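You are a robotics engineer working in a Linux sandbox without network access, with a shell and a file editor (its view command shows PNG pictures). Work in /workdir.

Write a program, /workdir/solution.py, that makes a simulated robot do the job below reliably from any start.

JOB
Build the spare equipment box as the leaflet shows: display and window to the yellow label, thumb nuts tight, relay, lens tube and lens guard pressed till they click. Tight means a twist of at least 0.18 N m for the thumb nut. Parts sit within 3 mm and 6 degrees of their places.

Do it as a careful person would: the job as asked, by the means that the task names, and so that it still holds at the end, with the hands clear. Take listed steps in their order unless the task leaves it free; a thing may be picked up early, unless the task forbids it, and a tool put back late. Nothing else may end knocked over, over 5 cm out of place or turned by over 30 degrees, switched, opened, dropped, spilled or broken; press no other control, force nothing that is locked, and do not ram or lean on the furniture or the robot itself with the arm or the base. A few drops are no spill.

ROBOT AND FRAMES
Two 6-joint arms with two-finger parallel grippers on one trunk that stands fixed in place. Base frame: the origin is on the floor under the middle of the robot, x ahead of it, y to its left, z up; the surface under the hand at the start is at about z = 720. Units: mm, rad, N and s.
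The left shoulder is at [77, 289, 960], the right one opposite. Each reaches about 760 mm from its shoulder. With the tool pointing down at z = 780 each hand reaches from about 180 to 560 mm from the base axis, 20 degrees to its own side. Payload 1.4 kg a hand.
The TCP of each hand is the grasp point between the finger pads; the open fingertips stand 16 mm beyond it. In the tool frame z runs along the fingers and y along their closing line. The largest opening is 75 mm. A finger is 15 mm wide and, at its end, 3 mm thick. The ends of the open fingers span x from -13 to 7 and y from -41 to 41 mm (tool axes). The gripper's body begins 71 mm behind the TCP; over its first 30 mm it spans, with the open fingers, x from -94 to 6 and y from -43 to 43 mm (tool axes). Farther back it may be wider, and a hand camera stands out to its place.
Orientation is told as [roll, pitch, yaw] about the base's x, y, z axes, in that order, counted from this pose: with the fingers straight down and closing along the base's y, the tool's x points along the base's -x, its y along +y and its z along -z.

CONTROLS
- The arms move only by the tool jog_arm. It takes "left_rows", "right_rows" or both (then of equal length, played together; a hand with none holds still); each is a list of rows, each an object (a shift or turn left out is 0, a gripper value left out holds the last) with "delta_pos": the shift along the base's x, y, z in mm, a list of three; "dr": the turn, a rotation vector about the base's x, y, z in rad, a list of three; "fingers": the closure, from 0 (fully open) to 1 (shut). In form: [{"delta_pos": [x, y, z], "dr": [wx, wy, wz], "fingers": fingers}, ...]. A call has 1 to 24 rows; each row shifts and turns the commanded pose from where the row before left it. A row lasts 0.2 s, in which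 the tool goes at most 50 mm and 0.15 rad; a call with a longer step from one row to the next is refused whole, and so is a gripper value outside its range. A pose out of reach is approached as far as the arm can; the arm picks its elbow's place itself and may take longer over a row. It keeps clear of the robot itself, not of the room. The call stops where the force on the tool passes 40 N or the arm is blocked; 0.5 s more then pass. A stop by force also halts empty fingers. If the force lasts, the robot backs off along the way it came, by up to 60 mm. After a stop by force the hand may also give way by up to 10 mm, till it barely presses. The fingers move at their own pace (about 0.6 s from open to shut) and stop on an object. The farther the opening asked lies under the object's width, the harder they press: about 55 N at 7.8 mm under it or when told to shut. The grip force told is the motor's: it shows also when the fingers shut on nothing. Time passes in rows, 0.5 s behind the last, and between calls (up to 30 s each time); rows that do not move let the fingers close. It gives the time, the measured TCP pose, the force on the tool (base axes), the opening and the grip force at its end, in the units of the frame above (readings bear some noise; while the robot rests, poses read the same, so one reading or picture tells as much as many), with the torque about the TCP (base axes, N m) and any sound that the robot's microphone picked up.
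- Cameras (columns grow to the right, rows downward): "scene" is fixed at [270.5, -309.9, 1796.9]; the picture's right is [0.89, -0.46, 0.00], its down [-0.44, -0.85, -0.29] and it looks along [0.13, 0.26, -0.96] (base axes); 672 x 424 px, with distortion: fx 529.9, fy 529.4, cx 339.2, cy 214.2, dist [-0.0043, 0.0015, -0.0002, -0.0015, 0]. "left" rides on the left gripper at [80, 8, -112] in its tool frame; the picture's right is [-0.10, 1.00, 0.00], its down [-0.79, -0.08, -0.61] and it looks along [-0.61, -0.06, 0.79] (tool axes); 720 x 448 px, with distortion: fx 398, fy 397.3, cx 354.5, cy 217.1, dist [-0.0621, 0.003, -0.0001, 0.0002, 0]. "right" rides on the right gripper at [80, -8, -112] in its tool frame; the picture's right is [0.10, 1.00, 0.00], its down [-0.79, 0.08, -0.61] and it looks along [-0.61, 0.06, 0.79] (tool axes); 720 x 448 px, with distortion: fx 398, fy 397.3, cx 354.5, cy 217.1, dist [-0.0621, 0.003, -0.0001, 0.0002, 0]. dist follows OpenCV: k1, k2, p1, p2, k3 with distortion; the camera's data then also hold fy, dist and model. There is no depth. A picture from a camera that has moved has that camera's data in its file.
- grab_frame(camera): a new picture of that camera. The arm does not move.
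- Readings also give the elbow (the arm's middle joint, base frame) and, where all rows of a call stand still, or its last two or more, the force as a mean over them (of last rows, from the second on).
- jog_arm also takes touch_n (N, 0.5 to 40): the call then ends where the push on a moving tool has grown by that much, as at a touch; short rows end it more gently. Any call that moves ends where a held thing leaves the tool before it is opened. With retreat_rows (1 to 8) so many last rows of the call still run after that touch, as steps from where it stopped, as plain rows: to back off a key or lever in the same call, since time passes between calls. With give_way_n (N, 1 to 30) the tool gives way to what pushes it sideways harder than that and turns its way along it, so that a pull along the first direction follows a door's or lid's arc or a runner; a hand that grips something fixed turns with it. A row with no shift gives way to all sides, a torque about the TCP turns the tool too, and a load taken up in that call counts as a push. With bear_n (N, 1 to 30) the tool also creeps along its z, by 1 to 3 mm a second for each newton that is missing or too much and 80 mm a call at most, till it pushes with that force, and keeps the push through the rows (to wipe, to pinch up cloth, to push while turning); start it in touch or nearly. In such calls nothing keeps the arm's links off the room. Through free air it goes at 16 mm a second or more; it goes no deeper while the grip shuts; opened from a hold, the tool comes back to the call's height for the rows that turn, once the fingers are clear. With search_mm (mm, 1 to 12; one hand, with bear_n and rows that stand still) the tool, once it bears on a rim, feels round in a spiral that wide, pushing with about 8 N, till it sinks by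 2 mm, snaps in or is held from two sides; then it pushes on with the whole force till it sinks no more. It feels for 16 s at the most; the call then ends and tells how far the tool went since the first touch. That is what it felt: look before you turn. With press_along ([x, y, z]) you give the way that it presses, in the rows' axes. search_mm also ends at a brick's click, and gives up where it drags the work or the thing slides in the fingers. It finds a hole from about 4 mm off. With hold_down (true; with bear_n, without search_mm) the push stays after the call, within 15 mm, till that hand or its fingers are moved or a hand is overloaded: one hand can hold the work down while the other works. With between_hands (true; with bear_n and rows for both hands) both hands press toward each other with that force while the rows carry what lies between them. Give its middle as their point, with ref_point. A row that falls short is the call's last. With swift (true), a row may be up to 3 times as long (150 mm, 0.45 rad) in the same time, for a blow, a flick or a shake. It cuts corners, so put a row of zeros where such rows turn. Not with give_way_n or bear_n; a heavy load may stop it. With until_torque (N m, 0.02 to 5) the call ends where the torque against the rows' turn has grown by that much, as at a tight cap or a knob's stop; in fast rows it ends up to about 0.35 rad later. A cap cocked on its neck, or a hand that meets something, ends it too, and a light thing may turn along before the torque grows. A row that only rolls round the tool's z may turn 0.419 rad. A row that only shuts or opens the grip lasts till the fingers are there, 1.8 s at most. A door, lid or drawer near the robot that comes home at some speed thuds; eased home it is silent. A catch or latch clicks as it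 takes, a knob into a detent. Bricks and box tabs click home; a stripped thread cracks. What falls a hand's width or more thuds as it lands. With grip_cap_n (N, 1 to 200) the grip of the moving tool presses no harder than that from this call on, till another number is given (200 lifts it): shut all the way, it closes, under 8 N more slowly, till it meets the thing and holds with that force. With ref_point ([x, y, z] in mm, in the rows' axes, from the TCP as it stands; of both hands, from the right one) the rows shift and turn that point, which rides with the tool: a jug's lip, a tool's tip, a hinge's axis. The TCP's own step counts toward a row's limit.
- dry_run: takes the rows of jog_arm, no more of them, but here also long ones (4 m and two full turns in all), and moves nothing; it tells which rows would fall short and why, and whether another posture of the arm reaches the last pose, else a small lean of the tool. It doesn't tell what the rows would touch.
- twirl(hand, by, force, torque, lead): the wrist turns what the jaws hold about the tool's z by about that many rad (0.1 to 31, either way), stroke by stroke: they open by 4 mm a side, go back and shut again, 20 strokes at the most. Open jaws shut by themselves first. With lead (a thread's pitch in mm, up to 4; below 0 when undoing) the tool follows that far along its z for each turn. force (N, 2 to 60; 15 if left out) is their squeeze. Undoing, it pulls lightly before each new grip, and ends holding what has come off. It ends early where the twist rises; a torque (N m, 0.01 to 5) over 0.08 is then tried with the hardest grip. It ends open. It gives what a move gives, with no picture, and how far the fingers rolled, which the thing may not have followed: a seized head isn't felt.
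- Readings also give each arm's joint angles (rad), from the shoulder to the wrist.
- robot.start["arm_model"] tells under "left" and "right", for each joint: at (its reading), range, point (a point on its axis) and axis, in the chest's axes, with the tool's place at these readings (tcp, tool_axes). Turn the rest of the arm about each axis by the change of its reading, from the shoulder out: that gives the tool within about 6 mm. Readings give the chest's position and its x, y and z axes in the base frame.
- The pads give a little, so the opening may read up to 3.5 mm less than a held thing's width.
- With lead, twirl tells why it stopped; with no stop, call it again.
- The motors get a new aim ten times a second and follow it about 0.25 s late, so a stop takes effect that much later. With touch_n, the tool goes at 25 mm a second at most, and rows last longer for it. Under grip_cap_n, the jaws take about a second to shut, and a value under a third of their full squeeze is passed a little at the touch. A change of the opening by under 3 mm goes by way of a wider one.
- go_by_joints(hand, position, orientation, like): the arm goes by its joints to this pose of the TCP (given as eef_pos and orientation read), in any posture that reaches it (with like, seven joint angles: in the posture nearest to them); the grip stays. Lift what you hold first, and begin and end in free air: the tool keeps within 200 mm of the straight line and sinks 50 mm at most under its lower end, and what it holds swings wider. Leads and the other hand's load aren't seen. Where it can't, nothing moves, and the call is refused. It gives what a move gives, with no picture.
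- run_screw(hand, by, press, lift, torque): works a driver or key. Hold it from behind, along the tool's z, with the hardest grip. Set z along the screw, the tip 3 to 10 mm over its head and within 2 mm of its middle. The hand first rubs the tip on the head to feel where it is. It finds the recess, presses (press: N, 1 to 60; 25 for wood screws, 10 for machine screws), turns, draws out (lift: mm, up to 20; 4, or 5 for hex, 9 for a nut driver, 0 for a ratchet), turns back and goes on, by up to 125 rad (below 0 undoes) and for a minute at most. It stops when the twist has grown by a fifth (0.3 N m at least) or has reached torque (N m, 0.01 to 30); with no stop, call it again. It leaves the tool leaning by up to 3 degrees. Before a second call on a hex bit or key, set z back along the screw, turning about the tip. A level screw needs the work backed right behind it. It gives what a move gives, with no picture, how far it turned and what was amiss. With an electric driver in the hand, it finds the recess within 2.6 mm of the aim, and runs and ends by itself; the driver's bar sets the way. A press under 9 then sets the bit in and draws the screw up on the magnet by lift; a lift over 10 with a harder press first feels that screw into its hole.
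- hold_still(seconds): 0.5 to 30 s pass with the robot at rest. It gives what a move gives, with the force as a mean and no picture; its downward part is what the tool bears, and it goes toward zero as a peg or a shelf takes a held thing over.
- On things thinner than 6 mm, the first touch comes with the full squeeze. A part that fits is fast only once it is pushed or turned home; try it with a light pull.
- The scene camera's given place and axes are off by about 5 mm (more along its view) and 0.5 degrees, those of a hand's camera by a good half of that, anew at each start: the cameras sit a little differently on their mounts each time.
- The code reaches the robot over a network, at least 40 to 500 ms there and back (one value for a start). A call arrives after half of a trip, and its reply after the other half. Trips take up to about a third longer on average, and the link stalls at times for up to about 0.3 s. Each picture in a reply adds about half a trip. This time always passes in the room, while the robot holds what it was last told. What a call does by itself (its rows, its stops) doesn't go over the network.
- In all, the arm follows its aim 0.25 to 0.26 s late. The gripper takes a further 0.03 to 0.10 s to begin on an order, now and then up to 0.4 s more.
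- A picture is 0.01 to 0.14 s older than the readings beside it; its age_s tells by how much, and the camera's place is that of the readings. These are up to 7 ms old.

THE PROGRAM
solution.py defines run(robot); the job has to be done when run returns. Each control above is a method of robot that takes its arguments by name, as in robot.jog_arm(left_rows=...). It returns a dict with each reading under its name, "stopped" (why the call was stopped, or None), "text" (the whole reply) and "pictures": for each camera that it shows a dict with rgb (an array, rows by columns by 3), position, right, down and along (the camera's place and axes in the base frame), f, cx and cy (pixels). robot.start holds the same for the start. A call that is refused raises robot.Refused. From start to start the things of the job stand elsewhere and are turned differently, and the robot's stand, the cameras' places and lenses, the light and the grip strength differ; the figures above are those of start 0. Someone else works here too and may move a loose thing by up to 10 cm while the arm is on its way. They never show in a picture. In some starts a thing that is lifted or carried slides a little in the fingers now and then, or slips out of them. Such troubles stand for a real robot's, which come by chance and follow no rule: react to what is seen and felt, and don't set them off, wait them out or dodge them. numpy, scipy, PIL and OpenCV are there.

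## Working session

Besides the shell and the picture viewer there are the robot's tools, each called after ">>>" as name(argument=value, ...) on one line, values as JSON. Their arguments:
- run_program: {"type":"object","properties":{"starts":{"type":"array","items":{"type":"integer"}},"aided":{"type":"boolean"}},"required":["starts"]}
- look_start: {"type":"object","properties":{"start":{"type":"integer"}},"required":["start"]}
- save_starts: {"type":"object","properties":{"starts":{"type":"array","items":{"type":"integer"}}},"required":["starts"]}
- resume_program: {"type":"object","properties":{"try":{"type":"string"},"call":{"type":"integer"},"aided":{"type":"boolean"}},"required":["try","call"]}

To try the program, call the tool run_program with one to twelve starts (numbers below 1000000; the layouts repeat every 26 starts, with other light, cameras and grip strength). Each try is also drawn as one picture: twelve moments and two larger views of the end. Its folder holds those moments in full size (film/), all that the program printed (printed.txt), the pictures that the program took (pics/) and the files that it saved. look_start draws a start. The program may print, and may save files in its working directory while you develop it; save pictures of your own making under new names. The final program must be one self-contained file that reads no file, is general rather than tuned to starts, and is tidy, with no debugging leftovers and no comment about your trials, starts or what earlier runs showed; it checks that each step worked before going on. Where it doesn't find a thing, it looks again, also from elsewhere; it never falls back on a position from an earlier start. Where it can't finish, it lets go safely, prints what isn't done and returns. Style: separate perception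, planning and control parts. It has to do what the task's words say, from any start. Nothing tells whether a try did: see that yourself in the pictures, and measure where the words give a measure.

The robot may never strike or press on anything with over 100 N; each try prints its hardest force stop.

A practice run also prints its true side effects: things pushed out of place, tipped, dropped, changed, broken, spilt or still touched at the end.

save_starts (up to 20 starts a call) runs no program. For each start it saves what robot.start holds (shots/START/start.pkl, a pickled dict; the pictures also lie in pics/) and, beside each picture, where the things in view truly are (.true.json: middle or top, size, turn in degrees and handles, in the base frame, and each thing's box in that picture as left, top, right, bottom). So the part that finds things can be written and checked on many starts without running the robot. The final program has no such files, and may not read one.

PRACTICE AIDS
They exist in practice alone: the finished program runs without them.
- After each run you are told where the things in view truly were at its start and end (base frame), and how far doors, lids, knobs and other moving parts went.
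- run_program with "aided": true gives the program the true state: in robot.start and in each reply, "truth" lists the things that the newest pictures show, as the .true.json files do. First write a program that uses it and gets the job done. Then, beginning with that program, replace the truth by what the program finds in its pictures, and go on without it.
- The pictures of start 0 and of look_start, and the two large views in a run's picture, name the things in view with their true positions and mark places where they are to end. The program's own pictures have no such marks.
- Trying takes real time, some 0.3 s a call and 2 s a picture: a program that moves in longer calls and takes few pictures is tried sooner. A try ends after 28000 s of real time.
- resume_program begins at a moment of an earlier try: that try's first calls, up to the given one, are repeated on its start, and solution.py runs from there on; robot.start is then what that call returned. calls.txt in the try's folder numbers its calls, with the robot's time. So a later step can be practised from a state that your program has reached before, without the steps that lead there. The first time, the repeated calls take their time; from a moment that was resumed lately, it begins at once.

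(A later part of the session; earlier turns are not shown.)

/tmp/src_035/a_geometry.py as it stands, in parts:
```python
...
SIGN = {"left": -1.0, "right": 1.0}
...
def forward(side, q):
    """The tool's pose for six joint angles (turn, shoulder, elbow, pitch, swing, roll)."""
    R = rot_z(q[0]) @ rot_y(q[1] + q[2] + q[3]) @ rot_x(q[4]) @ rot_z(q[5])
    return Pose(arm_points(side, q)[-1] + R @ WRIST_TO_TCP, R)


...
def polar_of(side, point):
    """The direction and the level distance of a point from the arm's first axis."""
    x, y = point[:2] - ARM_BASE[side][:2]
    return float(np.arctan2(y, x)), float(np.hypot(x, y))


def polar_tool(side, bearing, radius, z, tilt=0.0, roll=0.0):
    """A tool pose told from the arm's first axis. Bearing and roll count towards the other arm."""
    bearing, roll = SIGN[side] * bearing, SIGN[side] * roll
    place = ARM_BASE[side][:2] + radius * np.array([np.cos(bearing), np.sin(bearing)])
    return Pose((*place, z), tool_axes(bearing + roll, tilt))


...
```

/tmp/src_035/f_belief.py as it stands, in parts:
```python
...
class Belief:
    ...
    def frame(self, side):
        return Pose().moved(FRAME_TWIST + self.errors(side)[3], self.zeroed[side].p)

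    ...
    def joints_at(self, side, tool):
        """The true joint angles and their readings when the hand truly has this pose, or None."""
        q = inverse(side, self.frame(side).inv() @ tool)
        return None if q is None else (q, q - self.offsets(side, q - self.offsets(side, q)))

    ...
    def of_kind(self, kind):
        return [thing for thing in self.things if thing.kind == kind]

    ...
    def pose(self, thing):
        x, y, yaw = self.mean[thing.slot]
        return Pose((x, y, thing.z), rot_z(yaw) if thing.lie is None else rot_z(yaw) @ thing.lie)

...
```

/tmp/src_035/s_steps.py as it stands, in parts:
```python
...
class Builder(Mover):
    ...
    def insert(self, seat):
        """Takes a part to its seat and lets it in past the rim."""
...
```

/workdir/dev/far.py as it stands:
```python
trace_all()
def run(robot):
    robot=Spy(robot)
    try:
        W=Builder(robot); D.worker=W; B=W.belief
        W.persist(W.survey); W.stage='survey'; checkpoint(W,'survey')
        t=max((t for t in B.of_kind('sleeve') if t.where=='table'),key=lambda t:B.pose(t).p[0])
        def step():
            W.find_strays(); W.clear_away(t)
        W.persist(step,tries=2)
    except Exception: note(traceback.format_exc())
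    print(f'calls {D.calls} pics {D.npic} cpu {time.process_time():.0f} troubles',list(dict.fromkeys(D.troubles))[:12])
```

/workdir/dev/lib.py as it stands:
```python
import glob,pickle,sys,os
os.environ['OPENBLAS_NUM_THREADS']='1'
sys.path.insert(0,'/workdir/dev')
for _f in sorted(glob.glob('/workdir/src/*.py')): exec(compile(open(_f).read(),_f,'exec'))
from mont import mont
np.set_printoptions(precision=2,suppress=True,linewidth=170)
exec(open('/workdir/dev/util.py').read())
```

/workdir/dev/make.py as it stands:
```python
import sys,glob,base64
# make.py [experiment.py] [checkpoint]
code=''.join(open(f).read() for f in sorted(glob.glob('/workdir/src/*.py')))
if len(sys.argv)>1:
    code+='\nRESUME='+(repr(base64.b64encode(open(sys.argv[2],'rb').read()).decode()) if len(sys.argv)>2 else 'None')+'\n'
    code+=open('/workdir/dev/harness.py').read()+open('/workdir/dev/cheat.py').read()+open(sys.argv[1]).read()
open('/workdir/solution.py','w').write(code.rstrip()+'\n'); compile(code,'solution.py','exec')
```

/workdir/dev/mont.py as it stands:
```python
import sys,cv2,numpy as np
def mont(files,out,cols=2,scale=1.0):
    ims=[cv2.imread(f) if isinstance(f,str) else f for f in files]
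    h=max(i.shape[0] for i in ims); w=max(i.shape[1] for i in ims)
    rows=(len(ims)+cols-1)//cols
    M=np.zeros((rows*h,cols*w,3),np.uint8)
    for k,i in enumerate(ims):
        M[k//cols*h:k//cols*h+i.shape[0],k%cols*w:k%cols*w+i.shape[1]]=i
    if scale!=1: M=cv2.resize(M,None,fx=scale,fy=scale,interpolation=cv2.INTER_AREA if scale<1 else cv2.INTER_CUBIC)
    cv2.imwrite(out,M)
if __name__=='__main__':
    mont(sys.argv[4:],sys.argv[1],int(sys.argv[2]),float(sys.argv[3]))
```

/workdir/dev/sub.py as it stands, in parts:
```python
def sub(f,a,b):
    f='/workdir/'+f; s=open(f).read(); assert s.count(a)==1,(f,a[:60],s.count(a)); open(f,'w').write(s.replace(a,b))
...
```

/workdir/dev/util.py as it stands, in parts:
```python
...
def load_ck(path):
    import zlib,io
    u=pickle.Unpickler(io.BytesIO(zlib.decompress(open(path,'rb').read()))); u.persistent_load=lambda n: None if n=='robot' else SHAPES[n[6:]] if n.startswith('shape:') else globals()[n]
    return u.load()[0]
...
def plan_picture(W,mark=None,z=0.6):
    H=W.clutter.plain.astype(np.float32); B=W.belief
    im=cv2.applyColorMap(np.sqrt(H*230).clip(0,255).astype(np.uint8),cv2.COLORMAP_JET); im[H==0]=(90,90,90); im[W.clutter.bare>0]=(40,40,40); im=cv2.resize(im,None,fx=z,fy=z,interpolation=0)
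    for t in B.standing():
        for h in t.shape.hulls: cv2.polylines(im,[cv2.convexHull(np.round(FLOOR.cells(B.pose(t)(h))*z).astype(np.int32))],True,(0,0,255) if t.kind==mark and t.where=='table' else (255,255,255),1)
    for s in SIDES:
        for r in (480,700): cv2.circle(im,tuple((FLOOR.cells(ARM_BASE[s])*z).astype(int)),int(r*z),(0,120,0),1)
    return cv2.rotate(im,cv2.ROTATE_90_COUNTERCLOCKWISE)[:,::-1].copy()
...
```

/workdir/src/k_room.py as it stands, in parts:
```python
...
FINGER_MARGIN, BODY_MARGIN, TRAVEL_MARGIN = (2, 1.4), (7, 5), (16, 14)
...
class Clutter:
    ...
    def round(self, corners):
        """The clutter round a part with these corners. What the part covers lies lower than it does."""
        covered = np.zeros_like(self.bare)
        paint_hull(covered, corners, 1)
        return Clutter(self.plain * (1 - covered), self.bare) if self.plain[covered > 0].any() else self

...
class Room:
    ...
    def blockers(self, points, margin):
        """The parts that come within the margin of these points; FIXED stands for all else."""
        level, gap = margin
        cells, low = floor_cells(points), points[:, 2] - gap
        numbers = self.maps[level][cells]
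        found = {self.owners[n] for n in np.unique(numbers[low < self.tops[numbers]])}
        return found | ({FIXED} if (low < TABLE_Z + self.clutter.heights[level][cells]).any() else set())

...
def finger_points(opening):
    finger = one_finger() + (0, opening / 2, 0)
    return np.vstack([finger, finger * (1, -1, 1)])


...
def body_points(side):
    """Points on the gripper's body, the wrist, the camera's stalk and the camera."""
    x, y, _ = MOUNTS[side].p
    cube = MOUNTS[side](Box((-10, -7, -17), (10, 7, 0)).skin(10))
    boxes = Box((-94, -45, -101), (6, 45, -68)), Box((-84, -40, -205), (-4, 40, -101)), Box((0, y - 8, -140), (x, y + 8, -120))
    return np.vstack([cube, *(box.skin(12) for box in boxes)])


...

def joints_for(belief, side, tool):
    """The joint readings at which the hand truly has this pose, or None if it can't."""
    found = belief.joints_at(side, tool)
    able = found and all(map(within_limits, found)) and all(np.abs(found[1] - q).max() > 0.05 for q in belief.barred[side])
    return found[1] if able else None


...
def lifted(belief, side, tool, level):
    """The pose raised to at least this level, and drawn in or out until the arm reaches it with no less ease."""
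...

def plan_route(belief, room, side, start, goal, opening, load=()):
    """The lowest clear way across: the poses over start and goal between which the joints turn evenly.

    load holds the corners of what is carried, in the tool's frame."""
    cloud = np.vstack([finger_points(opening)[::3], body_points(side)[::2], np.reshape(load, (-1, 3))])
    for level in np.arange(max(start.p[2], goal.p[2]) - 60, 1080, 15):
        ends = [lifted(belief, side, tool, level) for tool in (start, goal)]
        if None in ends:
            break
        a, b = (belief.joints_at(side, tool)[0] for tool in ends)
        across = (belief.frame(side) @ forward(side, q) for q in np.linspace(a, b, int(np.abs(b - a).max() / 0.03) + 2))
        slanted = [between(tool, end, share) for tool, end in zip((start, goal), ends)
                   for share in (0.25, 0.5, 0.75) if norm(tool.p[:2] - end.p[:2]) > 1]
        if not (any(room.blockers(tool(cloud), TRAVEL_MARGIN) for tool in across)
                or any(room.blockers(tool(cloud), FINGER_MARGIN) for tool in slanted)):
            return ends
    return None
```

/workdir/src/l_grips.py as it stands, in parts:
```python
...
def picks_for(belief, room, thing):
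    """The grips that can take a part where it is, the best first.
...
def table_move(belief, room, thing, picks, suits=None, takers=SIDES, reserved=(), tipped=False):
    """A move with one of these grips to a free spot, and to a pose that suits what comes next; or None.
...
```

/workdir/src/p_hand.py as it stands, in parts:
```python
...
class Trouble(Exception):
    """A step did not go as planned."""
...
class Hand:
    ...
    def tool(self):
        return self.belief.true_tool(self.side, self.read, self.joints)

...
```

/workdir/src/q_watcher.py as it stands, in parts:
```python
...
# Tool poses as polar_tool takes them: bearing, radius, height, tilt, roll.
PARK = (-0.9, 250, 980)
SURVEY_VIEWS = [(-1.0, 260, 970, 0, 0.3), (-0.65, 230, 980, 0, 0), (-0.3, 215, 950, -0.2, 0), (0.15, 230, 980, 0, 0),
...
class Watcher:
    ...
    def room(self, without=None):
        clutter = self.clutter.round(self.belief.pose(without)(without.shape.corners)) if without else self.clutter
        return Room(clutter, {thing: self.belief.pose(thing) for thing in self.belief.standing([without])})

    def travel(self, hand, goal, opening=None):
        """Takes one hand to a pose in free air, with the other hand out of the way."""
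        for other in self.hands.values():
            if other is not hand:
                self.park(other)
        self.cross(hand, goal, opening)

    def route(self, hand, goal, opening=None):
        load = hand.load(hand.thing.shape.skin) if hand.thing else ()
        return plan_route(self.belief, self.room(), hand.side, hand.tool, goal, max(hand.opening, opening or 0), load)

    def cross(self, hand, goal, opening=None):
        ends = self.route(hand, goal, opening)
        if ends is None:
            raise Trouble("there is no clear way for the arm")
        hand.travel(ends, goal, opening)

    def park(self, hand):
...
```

```bash
cd /workdir; tail -12 runs/036_start139/log.txt | cut -c1-200; cat > /tmp/b.py <<'E'
import sys,time; sys.path.insert(0,'/workdir/dev')
exec(open('/workdir/dev/lib.py').read())
for r in ('036_start139',):
    W=load_ck(sorted(glob.glob(f'runs/{r}/ck/*.z'))[-1]); B=W.belief
    t=max((t for t in B.of_kind('sleeve') if t.where=='table'),key=lambda t:B.pose(t).p[0]); t0=time.time()
    g=picks_for(B,W.room(t),t); m=table_move(B,W.room(t),t,g); x=m.pick
    print(x.hold,np.degrees(x.tilt),x.tool.p,x.clear)
    goal=lifted(B,'left',x.tool,x.tool.p[2]+x.clear+30); print(goal.p)
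    h=W.hands['left']; print(h.tool.p); room=W.room(); side='left'; start=h.tool
    cloud = np.vstack([finger_points(34)[::3], body_points(side)[::2]])
    for level in np.arange(max(start.p[2], goal.p[2]) - 60, 1080, 15):
        ends = [lifted(B, side, tool, level) for tool in (start, goal)]
        print(level,[e and e.p for e in ends])
        a, b = (B.joints_at(side, tool)[0] for tool in ends)
        across = [B.frame(side) @ forward(side, q) for q in np.linspace(a, b, int(np.abs(b - a).max() / 0.03) + 2)]
        print([tool.p.round() for tool in across if room.blockers(tool(cloud), TRAVEL_MARGIN)])
    cv2.imwrite('/tmp/a.png',plan_picture(W,'sleeve'))
E
python /tmp/b.py
```

```text
<run_path>.Trouble: there is no clear way for the arm

The above exception was the direct cause of the following exception:

Traceback (most recent call last):
  File "solution.py", line 3035, in run
    W.persist(step,tries=2)
    ~~~~~~~~~^^^^^^^^^^^^^^
  File "solution.py", line 2706, in persist
    raise Trouble(str(trouble)) from trouble
<run_path>.Trouble: there is no clear way for the arm

Hold(width=14, floor=np.float64(41.10000000000002), across=None, at=(0.0, 0.0), cost=0.0, ahead=-5.5) 69.0 [775.39 162.41 773.37] 8.5
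[775.39 162.41 811.87]
[212.78 505.9  980.38]
920.3797544766369 [array([212.78, 505.9 , 980.38]), array([765.57, 164.3 , 920.38])]
[array([493., 515., 956.]), array([511., 508., 955.]), array([529., 501., 953.]), array([546., 492., 951.]), array([563., 482., 950.]), array([580., 472., 948.]), array([596., 460., 946.]), array([612., 448., 945.]), array([627., 435., 943.]), array([642., 421., 942.])]
935.3797544766369 [array([212.78, 505.9 , 980.38]), array([765.57, 164.3 , 935.38])]
[array([507., 511., 962.]), array([523., 504., 961.]), array([539., 496., 960.]), array([555., 487., 958.]), array([571., 478., 957.]), array([586., 468., 956.]), array([601., 457., 955.]), array([616., 445., 954.]), array([630., 433., 953.]), array([643., 420., 951.])]
950.3797544766369 [array([212.78, 505.9 , 980.38]), array([755.75, 166.19, 950.38])]
[array([510., 501., 963.]), array([528., 493., 962.]), array([545., 483., 961.]), array([562., 473., 960.]), array([578., 462., 960.]), array([594., 450., 959.]), array([610., 437., 958.]), array([625., 424., 957.])]
965.3797544766369 [array([212.78, 505.9 , 980.38]), array([755.75, 166.19, 965.38])]
[array([503., 505., 970.]), array([520., 497., 970.]), array([537., 488., 969.]), array([554., 479., 969.]), array([570., 468., 968.]), array([586., 457., 968.]), array([601., 445., 968.]), array([616., 432., 967.])]
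980.3797544766369 [array([212.78, 505.9 , 980.38]), array([745.93, 168.07, 980.38])]
[array([501., 499., 973.]), array([519., 490., 973.]), array([537., 480., 973.]), array([554., 470., 973.]), array([571., 458., 973.]), array([588., 446., 973.]), array([604., 432., 973.])]
995.3797544766369 [array([212.78, 505.9 , 995.38]), array([745.93, 168.07, 995.38])]
[array([511., 495., 988.]), array([529., 486., 988.]), array([546., 476., 988.]), array([563., 465., 988.]), array([579., 453., 988.]), array([595., 440., 989.])]
1010.3797544766369 [array([ 212.78,  505.9 , 1010.38]), array([ 736.11,  169.96, 1010.38])]
[array([ 513.,  487., 1000.]), array([ 529.,  478., 1000.]), array([ 545.,  468., 1000.]), array([ 561.,  457., 1000.]), array([ 577.,  445., 1000.])]
1025.379754476637 [None, array([ 736.11,  169.96, 1025.38])]Traceback (most recent call last):
  File "/tmp/b.py", line 14, in <module>
    a, b = (B.joints_at(side, tool)[0] for tool in ends)
    ^^^^
  File "/tmp/b.py", line 14, in <genexpr>
    a, b = (B.joints_at(side, tool)[0] for tool in ends)
            ~~~~~~~~~~~^^^^^^^^^^^^
  File "/workdir/src/f_belief.py", line 90, in joints_at
    q = inverse(side, self.frame(side).inv() @ tool)
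                      ~~~~~~~~~~~~~~~~~~~~~~~^~~~~~
  File "/workdir/src/a_geometry.py", line 79, in __matmul__
    return Pose(self(other.p), self.R @ other.R)
                     ^^^^^^^
AttributeError: 'NoneType' object has no attribute 'p'
```

```bash
cd /workdir; cat > /tmp/e.py <<'E'
import sys; sys.path.insert(0,'/workdir/dev')
from sub import sub
sub('src/k_room.py','''def plan_route(belief, room, side, start, goal, opening, load=()):''','''def plan_leg(belief, room, side, start, goal, opening, load):''')
sub('src/k_room.py','''            return ends
    return None
''','''            return ends
    return None


def plan_route(belief, room, side, start, goal, opening, load):
    """The ends and the goal of each leg of a clear way: straight across, or by way of a pose near the robot. None if there is none."""
    drawn_in = [polar_tool(side, SIGN[side] * polar_of(side, tool.p)[0], *DRAWN_IN) for tool in (goal, start)]
    for stops in [[goal]] + [[tool, goal] for tool in drawn_in]:
        legs = [(plan_leg(belief, room, side, a, b, opening, load), b) for a, b in zip([start, *stops], stops)]
        if all(ends for ends, _ in legs):
            return legs
    return None
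''')
sub('src/k_room.py','''def joints_for(belief, side, tool):''','''# The radius and the height of a hand that is drawn in.
DRAWN_IN = (250, 980)


def joints_for(belief, side, tool):''')
sub('src/q_watcher.py','''PARK = (-0.9, 250, 980)''','''PARK = (-0.9, *DRAWN_IN)''')
sub('src/q_watcher.py','''        ends = self.route(hand, goal, opening)
        if ends is None:
            raise Trouble("there is no clear way for the arm")
        hand.travel(ends, goal, opening)
''','''        legs = self.route(hand, goal, opening)
        if legs is None:
            raise Trouble("there is no clear way for the arm")
        for ends, stop in legs:
            hand.travel(ends, stop, opening)
''')
E
python /tmp/e.py; grep -n "plan_route" src/*.py dev/{harness,mock,m,cheat}.py | cut -c1-140; python dev/make.py dev/far.py
```

```text
src/k_room.py:204:def plan_route(belief, room, side, start, goal, opening, load):
src/q_watcher.py:37:        return plan_route(self.belief, self.room(), hand.side, hand.tool, goal, max(hand.opening, opening or 0), load)
```

>>> run_program(starts=[139,113], aided=true)

```text
start 139: the program ran to its end; ended at 234 s after 137 calls; force stops 0; side effects: none; picture: runs/037_start139/film.png
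truly, at the start (base frame, mm): stud bracket middle [562.0, -135.0, 771.0], turned -88.0 degrees; damper middle [471.0, -77.0, 727.0], turned 51.0 degrees; spacer sleeve middle [789.0, 160.0, 743.0], turned 22.0 degrees; damper middle [523.0, 58.0, 727.0], turned 17.0 degrees; spacer sleeve middle [322.0, 46.0, 743.0], turned -54.0 degrees; damper middle [411.0, -68.0, 727.0], turned 21.0 degrees; spacer sleeve middle [447.0, 121.0, 743.0], turned -13.0 degrees; damper middle [478.0, -15.0, 727.0], turned -98.0 degrees; spacer sleeve middle [502.0, 96.0, 743.0], turned -60.0 degrees; carrier plate middle [678.0, 71.0, 727.0], turned -58.0 degrees; spare gauge middle [604.0, -312.0, 741.0], turned 105.0 degrees; backup cell middle [689.0, -54.0, 737.0], turned 45.0 degrees; drier cartridge middle [368.0, 116.0, 737.0], turned -121.0 degrees; hood middle [377.0, -197.0, 755.0], turned 103.0 degrees; thumb nut middle [666.0, -159.0, 727.0], turned -120.0 degrees; thumb nut middle [421.0, -502.0, 727.0], turned 58.0 degrees
truly, at the end (base frame, mm): stud bracket middle [562.0, -135.0, 771.0], turned -88.0 degrees; damper middle [471.0, -77.0, 727.0], turned 51.0 degrees; spacer sleeve middle [819.0, 160.0, 726.0], turned 91.0 degrees; damper middle [523.0, 58.0, 727.0], turned 17.0 degrees; spacer sleeve middle [322.0, 46.0, 743.0], turned -54.0 degrees; damper middle [411.0, -68.0, 727.0], turned 21.0 degrees; spacer sleeve middle [447.0, 121.0, 743.0], turned -13.0 degrees; damper middle [478.0, -15.0, 727.0], turned -98.0 degrees; spacer sleeve middle [502.0, 96.0, 743.0], turned -60.0 degrees; carrier plate middle [678.0, 71.0, 727.0], turned -58.0 degrees; spare gauge middle [604.0, -312.0, 741.0], turned 105.0 degrees; backup cell middle [689.0, -54.0,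 737.0], turned 45.0 degrees; drier cartridge middle [368.0, 116.0, 737.0], turned -121.0 degrees; hood middle [377.0, -197.0, 755.0], turned 103.0 degrees; thumb nut middle [666.0, -159.0, 727.0], turned -120.0 degrees; thumb nut middle [421.0, -502.0, 727.0], turned 58.0 degrees
calls 137 pics 63 cpu 44 troubles ['73:the fingers missed the sleeve', '137:the sleeve is out of reach']

start 113: the program ran to its end; ended at 273 s after 148 calls; force stops 0; side effects: none; picture: runs/037_start113/film.png
truly, at the start (base frame, mm): stud bracket middle [562.0, -135.0, 771.0], turned -88.0 degrees; damper middle [471.0, -77.0, 727.0], turned 51.0 degrees; spacer sleeve middle [789.0, 160.0, 743.0], turned 22.0 degrees; damper middle [523.0, 58.0, 727.0], turned 17.0 degrees; spacer sleeve middle [322.0, 46.0, 743.0], turned -54.0 degrees; damper middle [411.0, -68.0, 727.0], turned 21.0 degrees; spacer sleeve middle [447.0, 121.0, 743.0], turned -13.0 degrees; damper middle [478.0, -15.0, 727.0], turned -98.0 degrees; spacer sleeve middle [502.0, 96.0, 743.0], turned -60.0 degrees; carrier plate middle [678.0, 71.0, 727.0], turned -58.0 degrees; spare gauge middle [604.0, -312.0, 741.0], turned 105.0 degrees; backup cell middle [689.0, -54.0, 737.0], turned 45.0 degrees; drier cartridge middle [368.0, 116.0, 737.0], turned -121.0 degrees; hood middle [377.0, -197.0, 755.0], turned 103.0 degrees; thumb nut middle [666.0, -159.0, 727.0], turned -120.0 degrees; thumb nut middle [421.0, -502.0, 727.0], turned 58.0 degrees
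truly, at the end (base frame, mm): stud bracket middle [562.0, -135.0, 771.0], turned -88.0 degrees; damper middle [471.0, -77.0, 727.0], turned 51.0 degrees; spacer sleeve middle [790.0, 159.0, 743.0], turned 21.0 degrees; damper middle [523.0, 58.0, 727.0], turned 17.0 degrees; spacer sleeve middle [322.0, 46.0, 743.0], turned -54.0 degrees; damper middle [411.0, -68.0, 727.0], turned 21.0 degrees; spacer sleeve middle [447.0, 121.0, 743.0], turned -13.0 degrees; damper middle [478.0, -15.0, 727.0], turned -98.0 degrees; spacer sleeve middle [502.0, 96.0, 743.0], turned -60.0 degrees; carrier plate middle [678.0, 71.0, 727.0], turned -58.0 degrees; spare gauge middle [604.0, -312.0, 741.0], turned 105.0 degrees; backup cell middle [689.0, -54.0, 737.0], turned 45.0 degrees; drier cartridge middle [368.0, 116.0, 737.0], turned -121.0 degrees; hood middle [377.0, -197.0, 755.0], turned 103.0 degrees; thumb nut middle [666.0, -159.0, 727.0], turned -120.0 degrees; thumb nut middle [421.0, -502.0, 727.0], turned 58.0 degrees
calls 148 pics 66 cpu 47 troubles ['73:the fingers missed the sleeve', '148:the fingers missed the sleeve']
```

```bash
cd /workdir; for s in 139 113; do awk -F'[][ ]' '$2>=63 && $2<=74' runs/037_start$s/log.txt | cut -c1-220; done;  awk -F'[][ ]' '$2>=140' runs/037_start113/log.txt | cut -c1-220 | head -14; python dev/z.py 037_start113 260 180 200 140 3 69 71 146; cat dev/z.py
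```

```text
[63 119s]      ~ jog_a r 9 [-189.6  -38.9   30. ]  at [213.9, -506.4, 982.4] F [2.2, -2.9, 1.8] M [-0.03, -0.01, -0.08] op 0.1  
[64 123s]     ~ jog_a l 14 [  90.5 -241.9   -0.6]  at [305.3, 255.6, 981.6] F [-1.4, 0.9, -1.5] M [0.01, -0.02, -0.03] op 34.1  
[65 128s]     ~ jog_a l 24 [ 476.9  -91.5 -164.8]  at [781.4, 163.3, 818.2] F [1.2, -0.6, 0.5] M [-0.01, 0.03, -0.02] op 34.1  
[66 129s]     ~ jog_a l 3 [ 0.9 -0.2 -9.4]  at [782.1, 163.6, 807.7] F [0.2, -0.8, 1.0] M [0.03, 0.06, -0.03] op 34.1  
[67 129s]     look sleeve#14:0.52/60[-0.1 -0.2] | low:  tool [775.5 161.7 816.5]
[68 131s]     ~ jog_a l 5 [ -0.2   0.2 -33.9]  at [783.9, 163.2, 777.8] F [-0.1, -0.3, 2.4] M [0.06, -0.03, -0.02] op 34.1  
[69 131s]     look sleeve#14:0.75/62[ 0.1 -0.2] plate#5:0.02/8[-0.4  0.4] | low:  tool [776.6 161.4 787.9]
[70 133s]     ~ jog_a l 4 [ -0.2   0.7 -12.5]  at [782.8, 163.9, 761.6] F [-4.2, 0.6, 2.0] M [0.01, -0.08, -0.01] op 34.1  
[71 133s]     look sleeve#14:0.78/76[ 0.6 -0.3] plate#5:0.09/56[-0.2  0.3] | low:  tool [774.5 162.9 771.8]
[72 134s]     ~ jog_a l 2 [0. 0. 0.]  at [781.9, 163.5, 758.3] F [2.8, 0.0, -3.9] M [0.02, 0.05, -0.03] op 0.0  
[73 135s]     ~ jog_a l 2 [0. 0. 0.]  at [786.9, 162.7, 778.9] F [-3.6, 1.3, 17.5] M [0.57, 2.91, 0.07] op 33.9  
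[73 135s]   TROUBLE the fingers missed the sleeve 
[74 137s]   ~ jog_a l 6 [ 4.1 -1.2 39.8]  at [783.5, 163.5, 793.7] F [4.9, -1.0, -1.8] M [0.04, 0.08, 0.01] op 33.9  
[74 137s] seek sleeve#14
[74 137s]  search_table
[74 137s]   park right
[63 125s]      ~ jog_a r 9 [-189.1  -40.1   30.4]  at [215.1, -508.6, 980.3] F [1.7, -1.5, 0.3] M [-0.02, -0.01, -0.03] op 0.0  
[64 128s]     ~ jog_a l 14 [  90.5 -243.2    0.3]  at [305.1, 254.4, 981.8] F [0.7, 0.1, 1.5] M [0.02, 0.02, -0.01] op 33.7  
[65 134s]     ~ jog_a l 24 [ 476.1  -90.3 -165.2]  at [780.7, 165.3, 817.6] F [1.3, 0.7, 1.5] M [-0.03, 0.08, 0.05] op 33.7  
[66 135s]     ~ jog_a l 3 [ 0.9 -0.2 -9.5]  at [781.7, 164.8, 808.1] F [-0.7, -0.1, 1.0] M [0.0, 0.09, -0.01] op 33.7  
[67 135s]     look sleeve#14:0.56/62[-0.6  0.1] | low:  tool [775.1 162.  816.8]
[68 137s]     ~ jog_a l 5 [ -0.2   1.  -33.9]  at [781.9, 165.5, 775.6] F [1.6, -0.4, 0.3] M [0.04, 0.05, 0.01] op 33.7  
[69 137s]     look sleeve#14:0.78/78[-0.1  0.1] plate#5:0.01/10[-0.8  0.7] | low:  tool [774.  162.3 784.7]
[70 139s]     ~ jog_a l 4 [  1.7   0.1 -10.2]  at [783.4, 163.9, 766.8] F [1.3, -0.5, 1.4] M [0.02, 0.02, 0.01] op 33.7  
[71 139s]     look sleeve#14:0.76/78[0.1 0. ] plate#5:0.02/18[-0.7  0.7] | low:  tool [775.1 162.1 776.5]
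[72 140s]     ~ jog_a l 2 [0. 0. 0.]  at [783.1, 164.0, 764.8] F [-2.3, 0.8, 1.3] M [0.02, 0.0, 0.0] op 0.0  
[73 142s]     ~ jog_a l 2 [0. 0. 0.]  at [783.0, 164.9, 764.7] F [-5.8, 1.4, 1.5] M [0.01, 0.0, 0.0] op 34.0  
[73 142s]   TROUBLE the fingers missed the sleeve 
[74 143s]   ~ jog_a l 6 [-0.2  0.4 36.3]  at [782.4, 165.4, 796.6] F [-2.9, -0.2, -1.4] M [-0.03, -0.03, 0.03] op 34.0  
[74 143s] seek sleeve#14
[74 143s]  search_table
[74 143s]   park right
[140 265s]     ~ jog_a l 24 [ 476.4  -90.3 -164.6]  at [781.6, 163.3, 815.3] F [-9.9, 1.9, 2.1] M [-0.02, -0.08, 0.0] op 34.1  
[141 266s]     ~ jog_a l 3 [ 0.9 -0.2 -9.4]  at [782.8, 163.9, 808.6] F [-2.6, -0.2, 2.3] M [0.0, 0.04, -0.02] op 34.1  
[142 266s]     look sleeve#14:0.57/61[-0.5  0.7] | low:  tool [776.1 161.6 817.4]
[143 268s]     ~ jog_a l 6 [  0.    0.4 -34.3]  at [781.2, 164.9, 768.3] F [-4.5, 1.1, 1.8] M [0.01, 0.02, 0.03] op 34.1  
[144 268s]     look sleeve#14:0.62/78[0.4 0.7] plate#5:0.03/2[-0.8  0.7] | low:  tool [777.2 161.6 784.7]
[145 270s]     ~ jog_a l 5 [ -1.    1.1 -13.2]  at [782.2, 166.0, 761.2] F [4.1, -0.5, -0.4] M [0.07, 0.39, 0.03] op 34.1  
[146 270s]     look sleeve#14:0.71/76[1.6 0.8] plate#5:0.07/23[-0.8  0.7] | low:  tool [775.8 162.6 771.2]
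[147 272s]     ~ jog_a l 2 [0. 0. 0.]  at [782.4, 166.1, 761.2] F [-4.7, 0.0, 1.8] M [0.06, 0.29, 0.06] op 0.1  
[148 273s]     ~ jog_a l 2 [0. 0. 0.]  at [782.7, 166.2, 761.4] F [-4.2, 0.8, 1.5] M [0.03, -0.07, -0.02] op 33.8  
[148 273s]   TROUBLE the fingers missed the sleeve 
[148 273s] Traceback (most recent call last):
<run_path>.Trouble: the fingers missed the sleeve
The above exception was the direct cause of the following exception:
<run_path>.Trouble: the fingers missed the sleeve
# z.py run x0 y0 w h zoom call...
exec(open('/workdir/dev/lib.py').read())
run=sys.argv[1]; x0,y0,w,h,z=map(int,sys.argv[2:7]); calls=list(map(int,sys.argv[7:])); ims=[]
for l in load_looks(run):
    if l['call'] in calls:
        P=look_pic(l); placed=[(SHAPES[k],p) for k,wh,p in l['things'] if wh in('table','built') and in_view(P,SHAPES[k],p)]
        if l['held']: placed.append((SHAPES[l['held'][0]],P.pose@l['held'][1]))
        im=draw(P,placed,z)[y0*z:(y0+h)*z,x0*z:(x0+w)*z].copy(); cv2.putText(im,str(l['call']),(4,16),0,0.6,(255,0,255),2); ims.append(im)
mont(ims,'/tmp/a.png',max(1,min(len(ims),1500//(w*z))))
```

View /tmp/a.png

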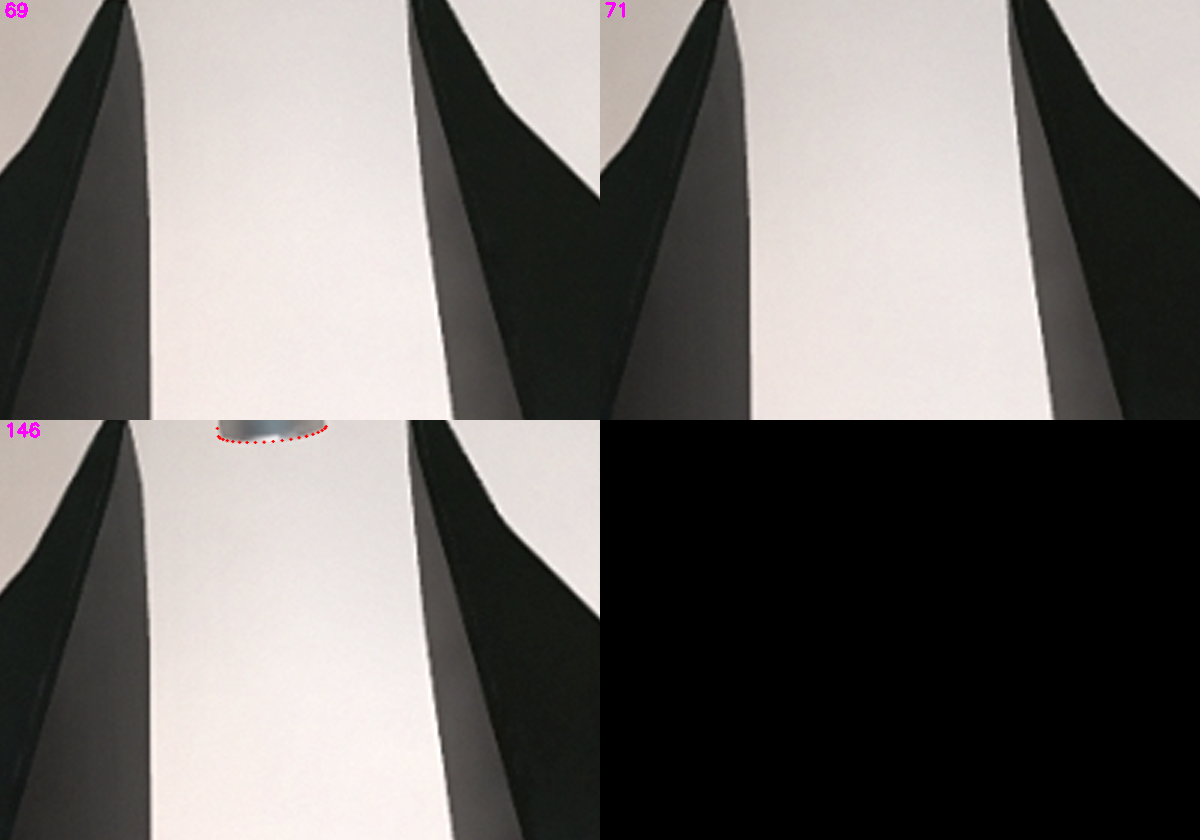

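```bash
cd /workdir; cat src/m_drag.py; sed -n 150,175p dev/harness.py; grep -n "def \|class " dev/mock.py; sed -n 1,60p dev/m.py
```

```text
# ======================================================================================
# Planning: drawing the bracket within reach
# ======================================================================================

NEAREST_STUD = 230.0
FRICTION_RADIUS = 72.0
DRAG_GRID = Grid((260, -420), (580, 420), 16).points.reshape(-1, 2)


@dataclass
class Drag:
    """A straight pull at one stud: the bracket's poses and the grips on the way, and the parts in the way."""
    poses: list
    grips: list
    blockers: set
    cost: float


def swept(poses):
    """The hulls that the bracket needs free on its way through these poses, and round the last one."""
    corners = [pose(SHAPES["bracket"].hulls[0] * (1.2, 1.35, 1)) for pose in poses]
    return [np.vstack(pair) for pair in zip(corners, corners[1:])] + [poses[-1](SHAPES["bracket"].hulls[0] * (1.2, 1.9, 1))]


def dragged(pose, stud, target, steps):
    """The bracket's poses while a stud is pulled straight to target; its middle trails behind."""
    arm = pose.R @ (*stud, 0)
    start = (pose.p + arm)[:2]
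    way, shares = target - start, np.linspace(0, 1, steps)
    course, length = np.arctan2(way[1], way[0]), norm(arm)
    lag = wrap(np.arctan2(arm[1], arm[0]) - course)
    lags = 2 * np.arctan(np.tan(lag / 2) * np.exp(-shares * norm(way) * length / (FRICTION_RADIUS ** 2 + length ** 2)))
    middles = start + np.outer(shares, way) - length * np.column_stack([np.cos(course + lags), np.sin(course + lags)])
    return [upright(x, y, pose.p[2], pose.yaw + a - lag) for (x, y), a in zip(middles, lags)] if abs(lag) < 1.7 else []


def site_cost(pose, parts, spare=0.0):
    """For each part, about how many extra moves it takes with the bracket here, and the cost of seats out of reach.

    parts holds each part's place and radius. The studs leave the fingers only two headings at the relay's seat."""
    points = pose([(x, y, 0) for x, y in [*STUDS, GAUGE_SEAT, (0, HOOD_HANDLE_Y), RELAY_SEAT]])[:, :2]
    bases = np.array([ARM_BASE[side][:2] for side in SIDES])
    beyond = np.linalg.norm(points[:, None] - bases, axis=-1) - UPRIGHT_REACH + spare
    able = beyond[4:].max(0) <= max(beyond[4:].max(0).min(), 0)
    distance = np.linalg.norm(parts[:, None, :2] - bases[able], axis=-1).min(1)
    moves = np.where(distance < 490, 0, np.where(distance < 620, 1, np.where(parts[:, 2] > 60, 5, 1.5)))
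    roll = min(abs(wrap(pose.yaw + heading - polar_of(side, points[-1])[0]))
               for side in itertools.compress(SIDES, able) for heading in (0, -np.pi / 2))
    short = max(beyond.min(1).max(), NEAREST_STUD + spare - points[:, 0].min(), 50 * (roll - 1.7) + spare)
    return moves, (50 + short if short > 0 else 0) + 2 * (not able.all())


def sweep_blockers(poses, points, owners):
    """The owners of the points that the bracket comes nearer to than it is, and nearer than is safe."""
    base, hit = SHAPES["bracket"].solids[0], np.zeros(len(points), bool)
    gaps = [base.distance(pose.inv()(points) * (1, 1, 0) + 10 * UP) for pose in poses]
    for pose, gap in zip(poses, gaps):
        hit |= gap < np.minimum(4 + 0.2 * norm(pose.p - poses[0].p), 18).clip(max=gaps[0] - 1)
    return set(owners[hit])


def drag_grips(belief, room, bracket, hold, poses):
    """The best grips, all with one tilt, that keep a stud in hand along these poses."""
    def grip(side, tilt, pose, turn, rise=90.0):
        heading = polar_of(side, pose((*hold.at, 0)))[0] + turn
        return make_grip(belief, room, bracket, pose, side, hold, heading, tilt, grip_tool(hold, pose, heading, tilt), PICK_GAPS[:1], rise)

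    def best_turn(side, tilt, pose):
        grips = {turn: grip(side, tilt, pose, turn) for turn in HEADINGS[2:-2]}
        return min((turn for turn in grips if grips[turn]), key=lambda turn: grips[turn].cost, default=None)

    for tilt, side in itertools.product(TILTS[:8], sorted(SIDES, key=lambda side: polar_of(side, poses[0].p)[1])):
        first = best_turn(side, tilt, poses[0])
        last = None if first is None else best_turn(side, tilt, poses[-1])
        if last is not None:
            grips = [grip(side, tilt, pose, turn, 0.0) for pose, turn in zip(poses, np.linspace(first, last, len(poses)))]
            if all(grips) and grips[0].cost < 3 * tilt + 1.5 + 10 * len(grips[0].blockers):
                return grips
    return None


def hemmed_in(belief, clutter, site):
    """The small parts that could not be taken with ease any more once the box stands at this pose."""
    room = Room(clutter, {belief.of_kind("bracket")[0]: site, belief.of_kind("hood")[0]: site.raised(HOOD_SEAT_Z)})
    near = [thing for thing in belief.standing() if thing.where == "table" and not is_large(thing.kind)
            and norm((belief.pose(thing).p - site.p)[:2]) < 170]
    return {thing for thing in near if not best_by_key(grips_at(belief, room, thing, belief.pose(thing), gaps=PICK_GAPS[:2]))}


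def plan_drag(belief, room, bracket):
    """The pull that saves the most work, or None if the bracket is best left where it is."""
    loose = [thing for thing in belief.standing() if thing.where == "table" and thing is not bracket]
    parts = np.array([(*belief.pose(thing).p[:2], thing.shape.radius) for thing in loose]).reshape(-1, 3)
    outlines = [belief.pose(thing)(thing.shape.edges(1e4 * UP, 8.0)[0]) for thing in loose] + [room.clutter.rim()]
    owners = np.repeat(np.array(loose + [FIXED], object), [len(outline) for outline in outlines])
    points, pose = np.vstack(outlines), belief.pose(bracket)
    pulls = []
    for hold, target in itertools.product(HOLDS["bracket"], DRAG_GRID - (40, 0)):
        ends = dragged(pose, hold.at, target, 2)
        if ends and (room.clutter.bare[floor_cells(ends[1](0.85 * bracket.shape.hulls[0]))]).all():
            moves, cost = site_cost(ends[1], parts, spare=10.0)
            pulls.append((cost + 1.5 + norm(ends[1].p - pose.p) / 200, moves, hold, target))
    pulls.sort(key=lambda pull: pull[0] + pull[1].sum())
    moves, cost = site_cost(pose, parts)
    drags = [Drag([], [], set(), cost + moves.sum())]
    for cost, moves, hold, target in pulls:
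        if cost + moves.sum() > drags[-1].cost:
            break
        poses = dragged(pose, hold.at, target, int(norm(target - pose((*hold.at, 0))[:2]) / 20) + 2)
        blockers = sweep_blockers(poses, points, owners)
        cost += sum(max(n, 4 if is_large(thing.kind) else 1.2) if thing in blockers else n for thing, n in zip(loose, moves))
        grips = FIXED not in blockers and cost < drags[-1].cost - 0.3 and drag_grips(belief, room, bracket, hold, poses)
        if grips:
            drags.append(Drag(poses, grips, blockers.union(*(grip.blockers for grip in grips)), cost))
    return drags[-1] if drags[-1].poses else None


4:class MockRefused(Exception): pass
5:class Mock:
7:    def __init__(s,start,things,mean,seed=0,junk=()):
12:    def true(s,side,read=None):
14:    def reply(s,text='',stopped=None):
21:    def seat_under(s,th):
29:    def floor(s,th):
36:    def goto(s,d,read):
49:    def collide(s,d):
57:    def event(s,e):
59:    def drop(s,d):
71:    def slip(s,d,lie=None,away=30):
78:    def fingers(s,d,want):
92:    def jog_arm(s,left_rows=None,right_rows=None,bear_n=None,until_torque=None,**k):
112:    def hold_still(s,seconds): s.t+=seconds; return s.reply()
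113:    def grab_frame(s,camera):
144:def mock_for(n,seed=0):
# m.py experiment [-s(urvey for real)] [-p(ictures)] start... : runs the experiment on the mock; logs in /tmp/mock/N
exec(open('/workdir/dev/lib.py').read()); RESUME=None; HOOK=None
for f in ('harness','cheat','mock'): exec(compile(open(f'/workdir/dev/{f}.py').read(),f,'exec'))
if '-s' not in sys.argv: Watcher.survey=quick_survey
D.save='-p' in sys.argv
if '-1' in sys.argv: Builder.persist.__kwdefaults__['tries']=1
if '-b' in sys.argv: go_blind(); patch_look=lambda W:None
exec(compile(open(sys.argv[1]).read(),sys.argv[1],'exec'))
import shutil
for n in [int(a) for a in sys.argv[2:] if a[0]!='-']:
    shutil.rmtree(f'/tmp/mock/{n}',ignore_errors=True); os.makedirs(f'/tmp/mock/{n}'); os.chdir(f'/tmp/mock/{n}'); D.out=None; D.calls=D.npic=D.depth=0; D.troubles=[]; t0=time.process_time()
    M=mock_for(26+n%26,n); M.hook=HOOK; buf=io.StringIO(); sys.stdout=buf; run(M); sys.stdout=sys.__stdout__; out=buf.getvalue().split('\n')
    D.worker.refusal=None; open('end.z','wb').write(zlib.compress(dumps((D.worker,0)))); cv2.imwrite('end.png',plan_picture(D.worker,D.worker.todo[0].kind if D.worker.todo else None))
    print(n,'built',sum(bool(t[2]) for t in M.things),'t',round(M.t),'cpu',round(time.process_time()-t0),M.events[:8],out[0].split('Not f')[0][:60] if 'Stopped' in out[0] else '',out[-2],flush=True)
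```

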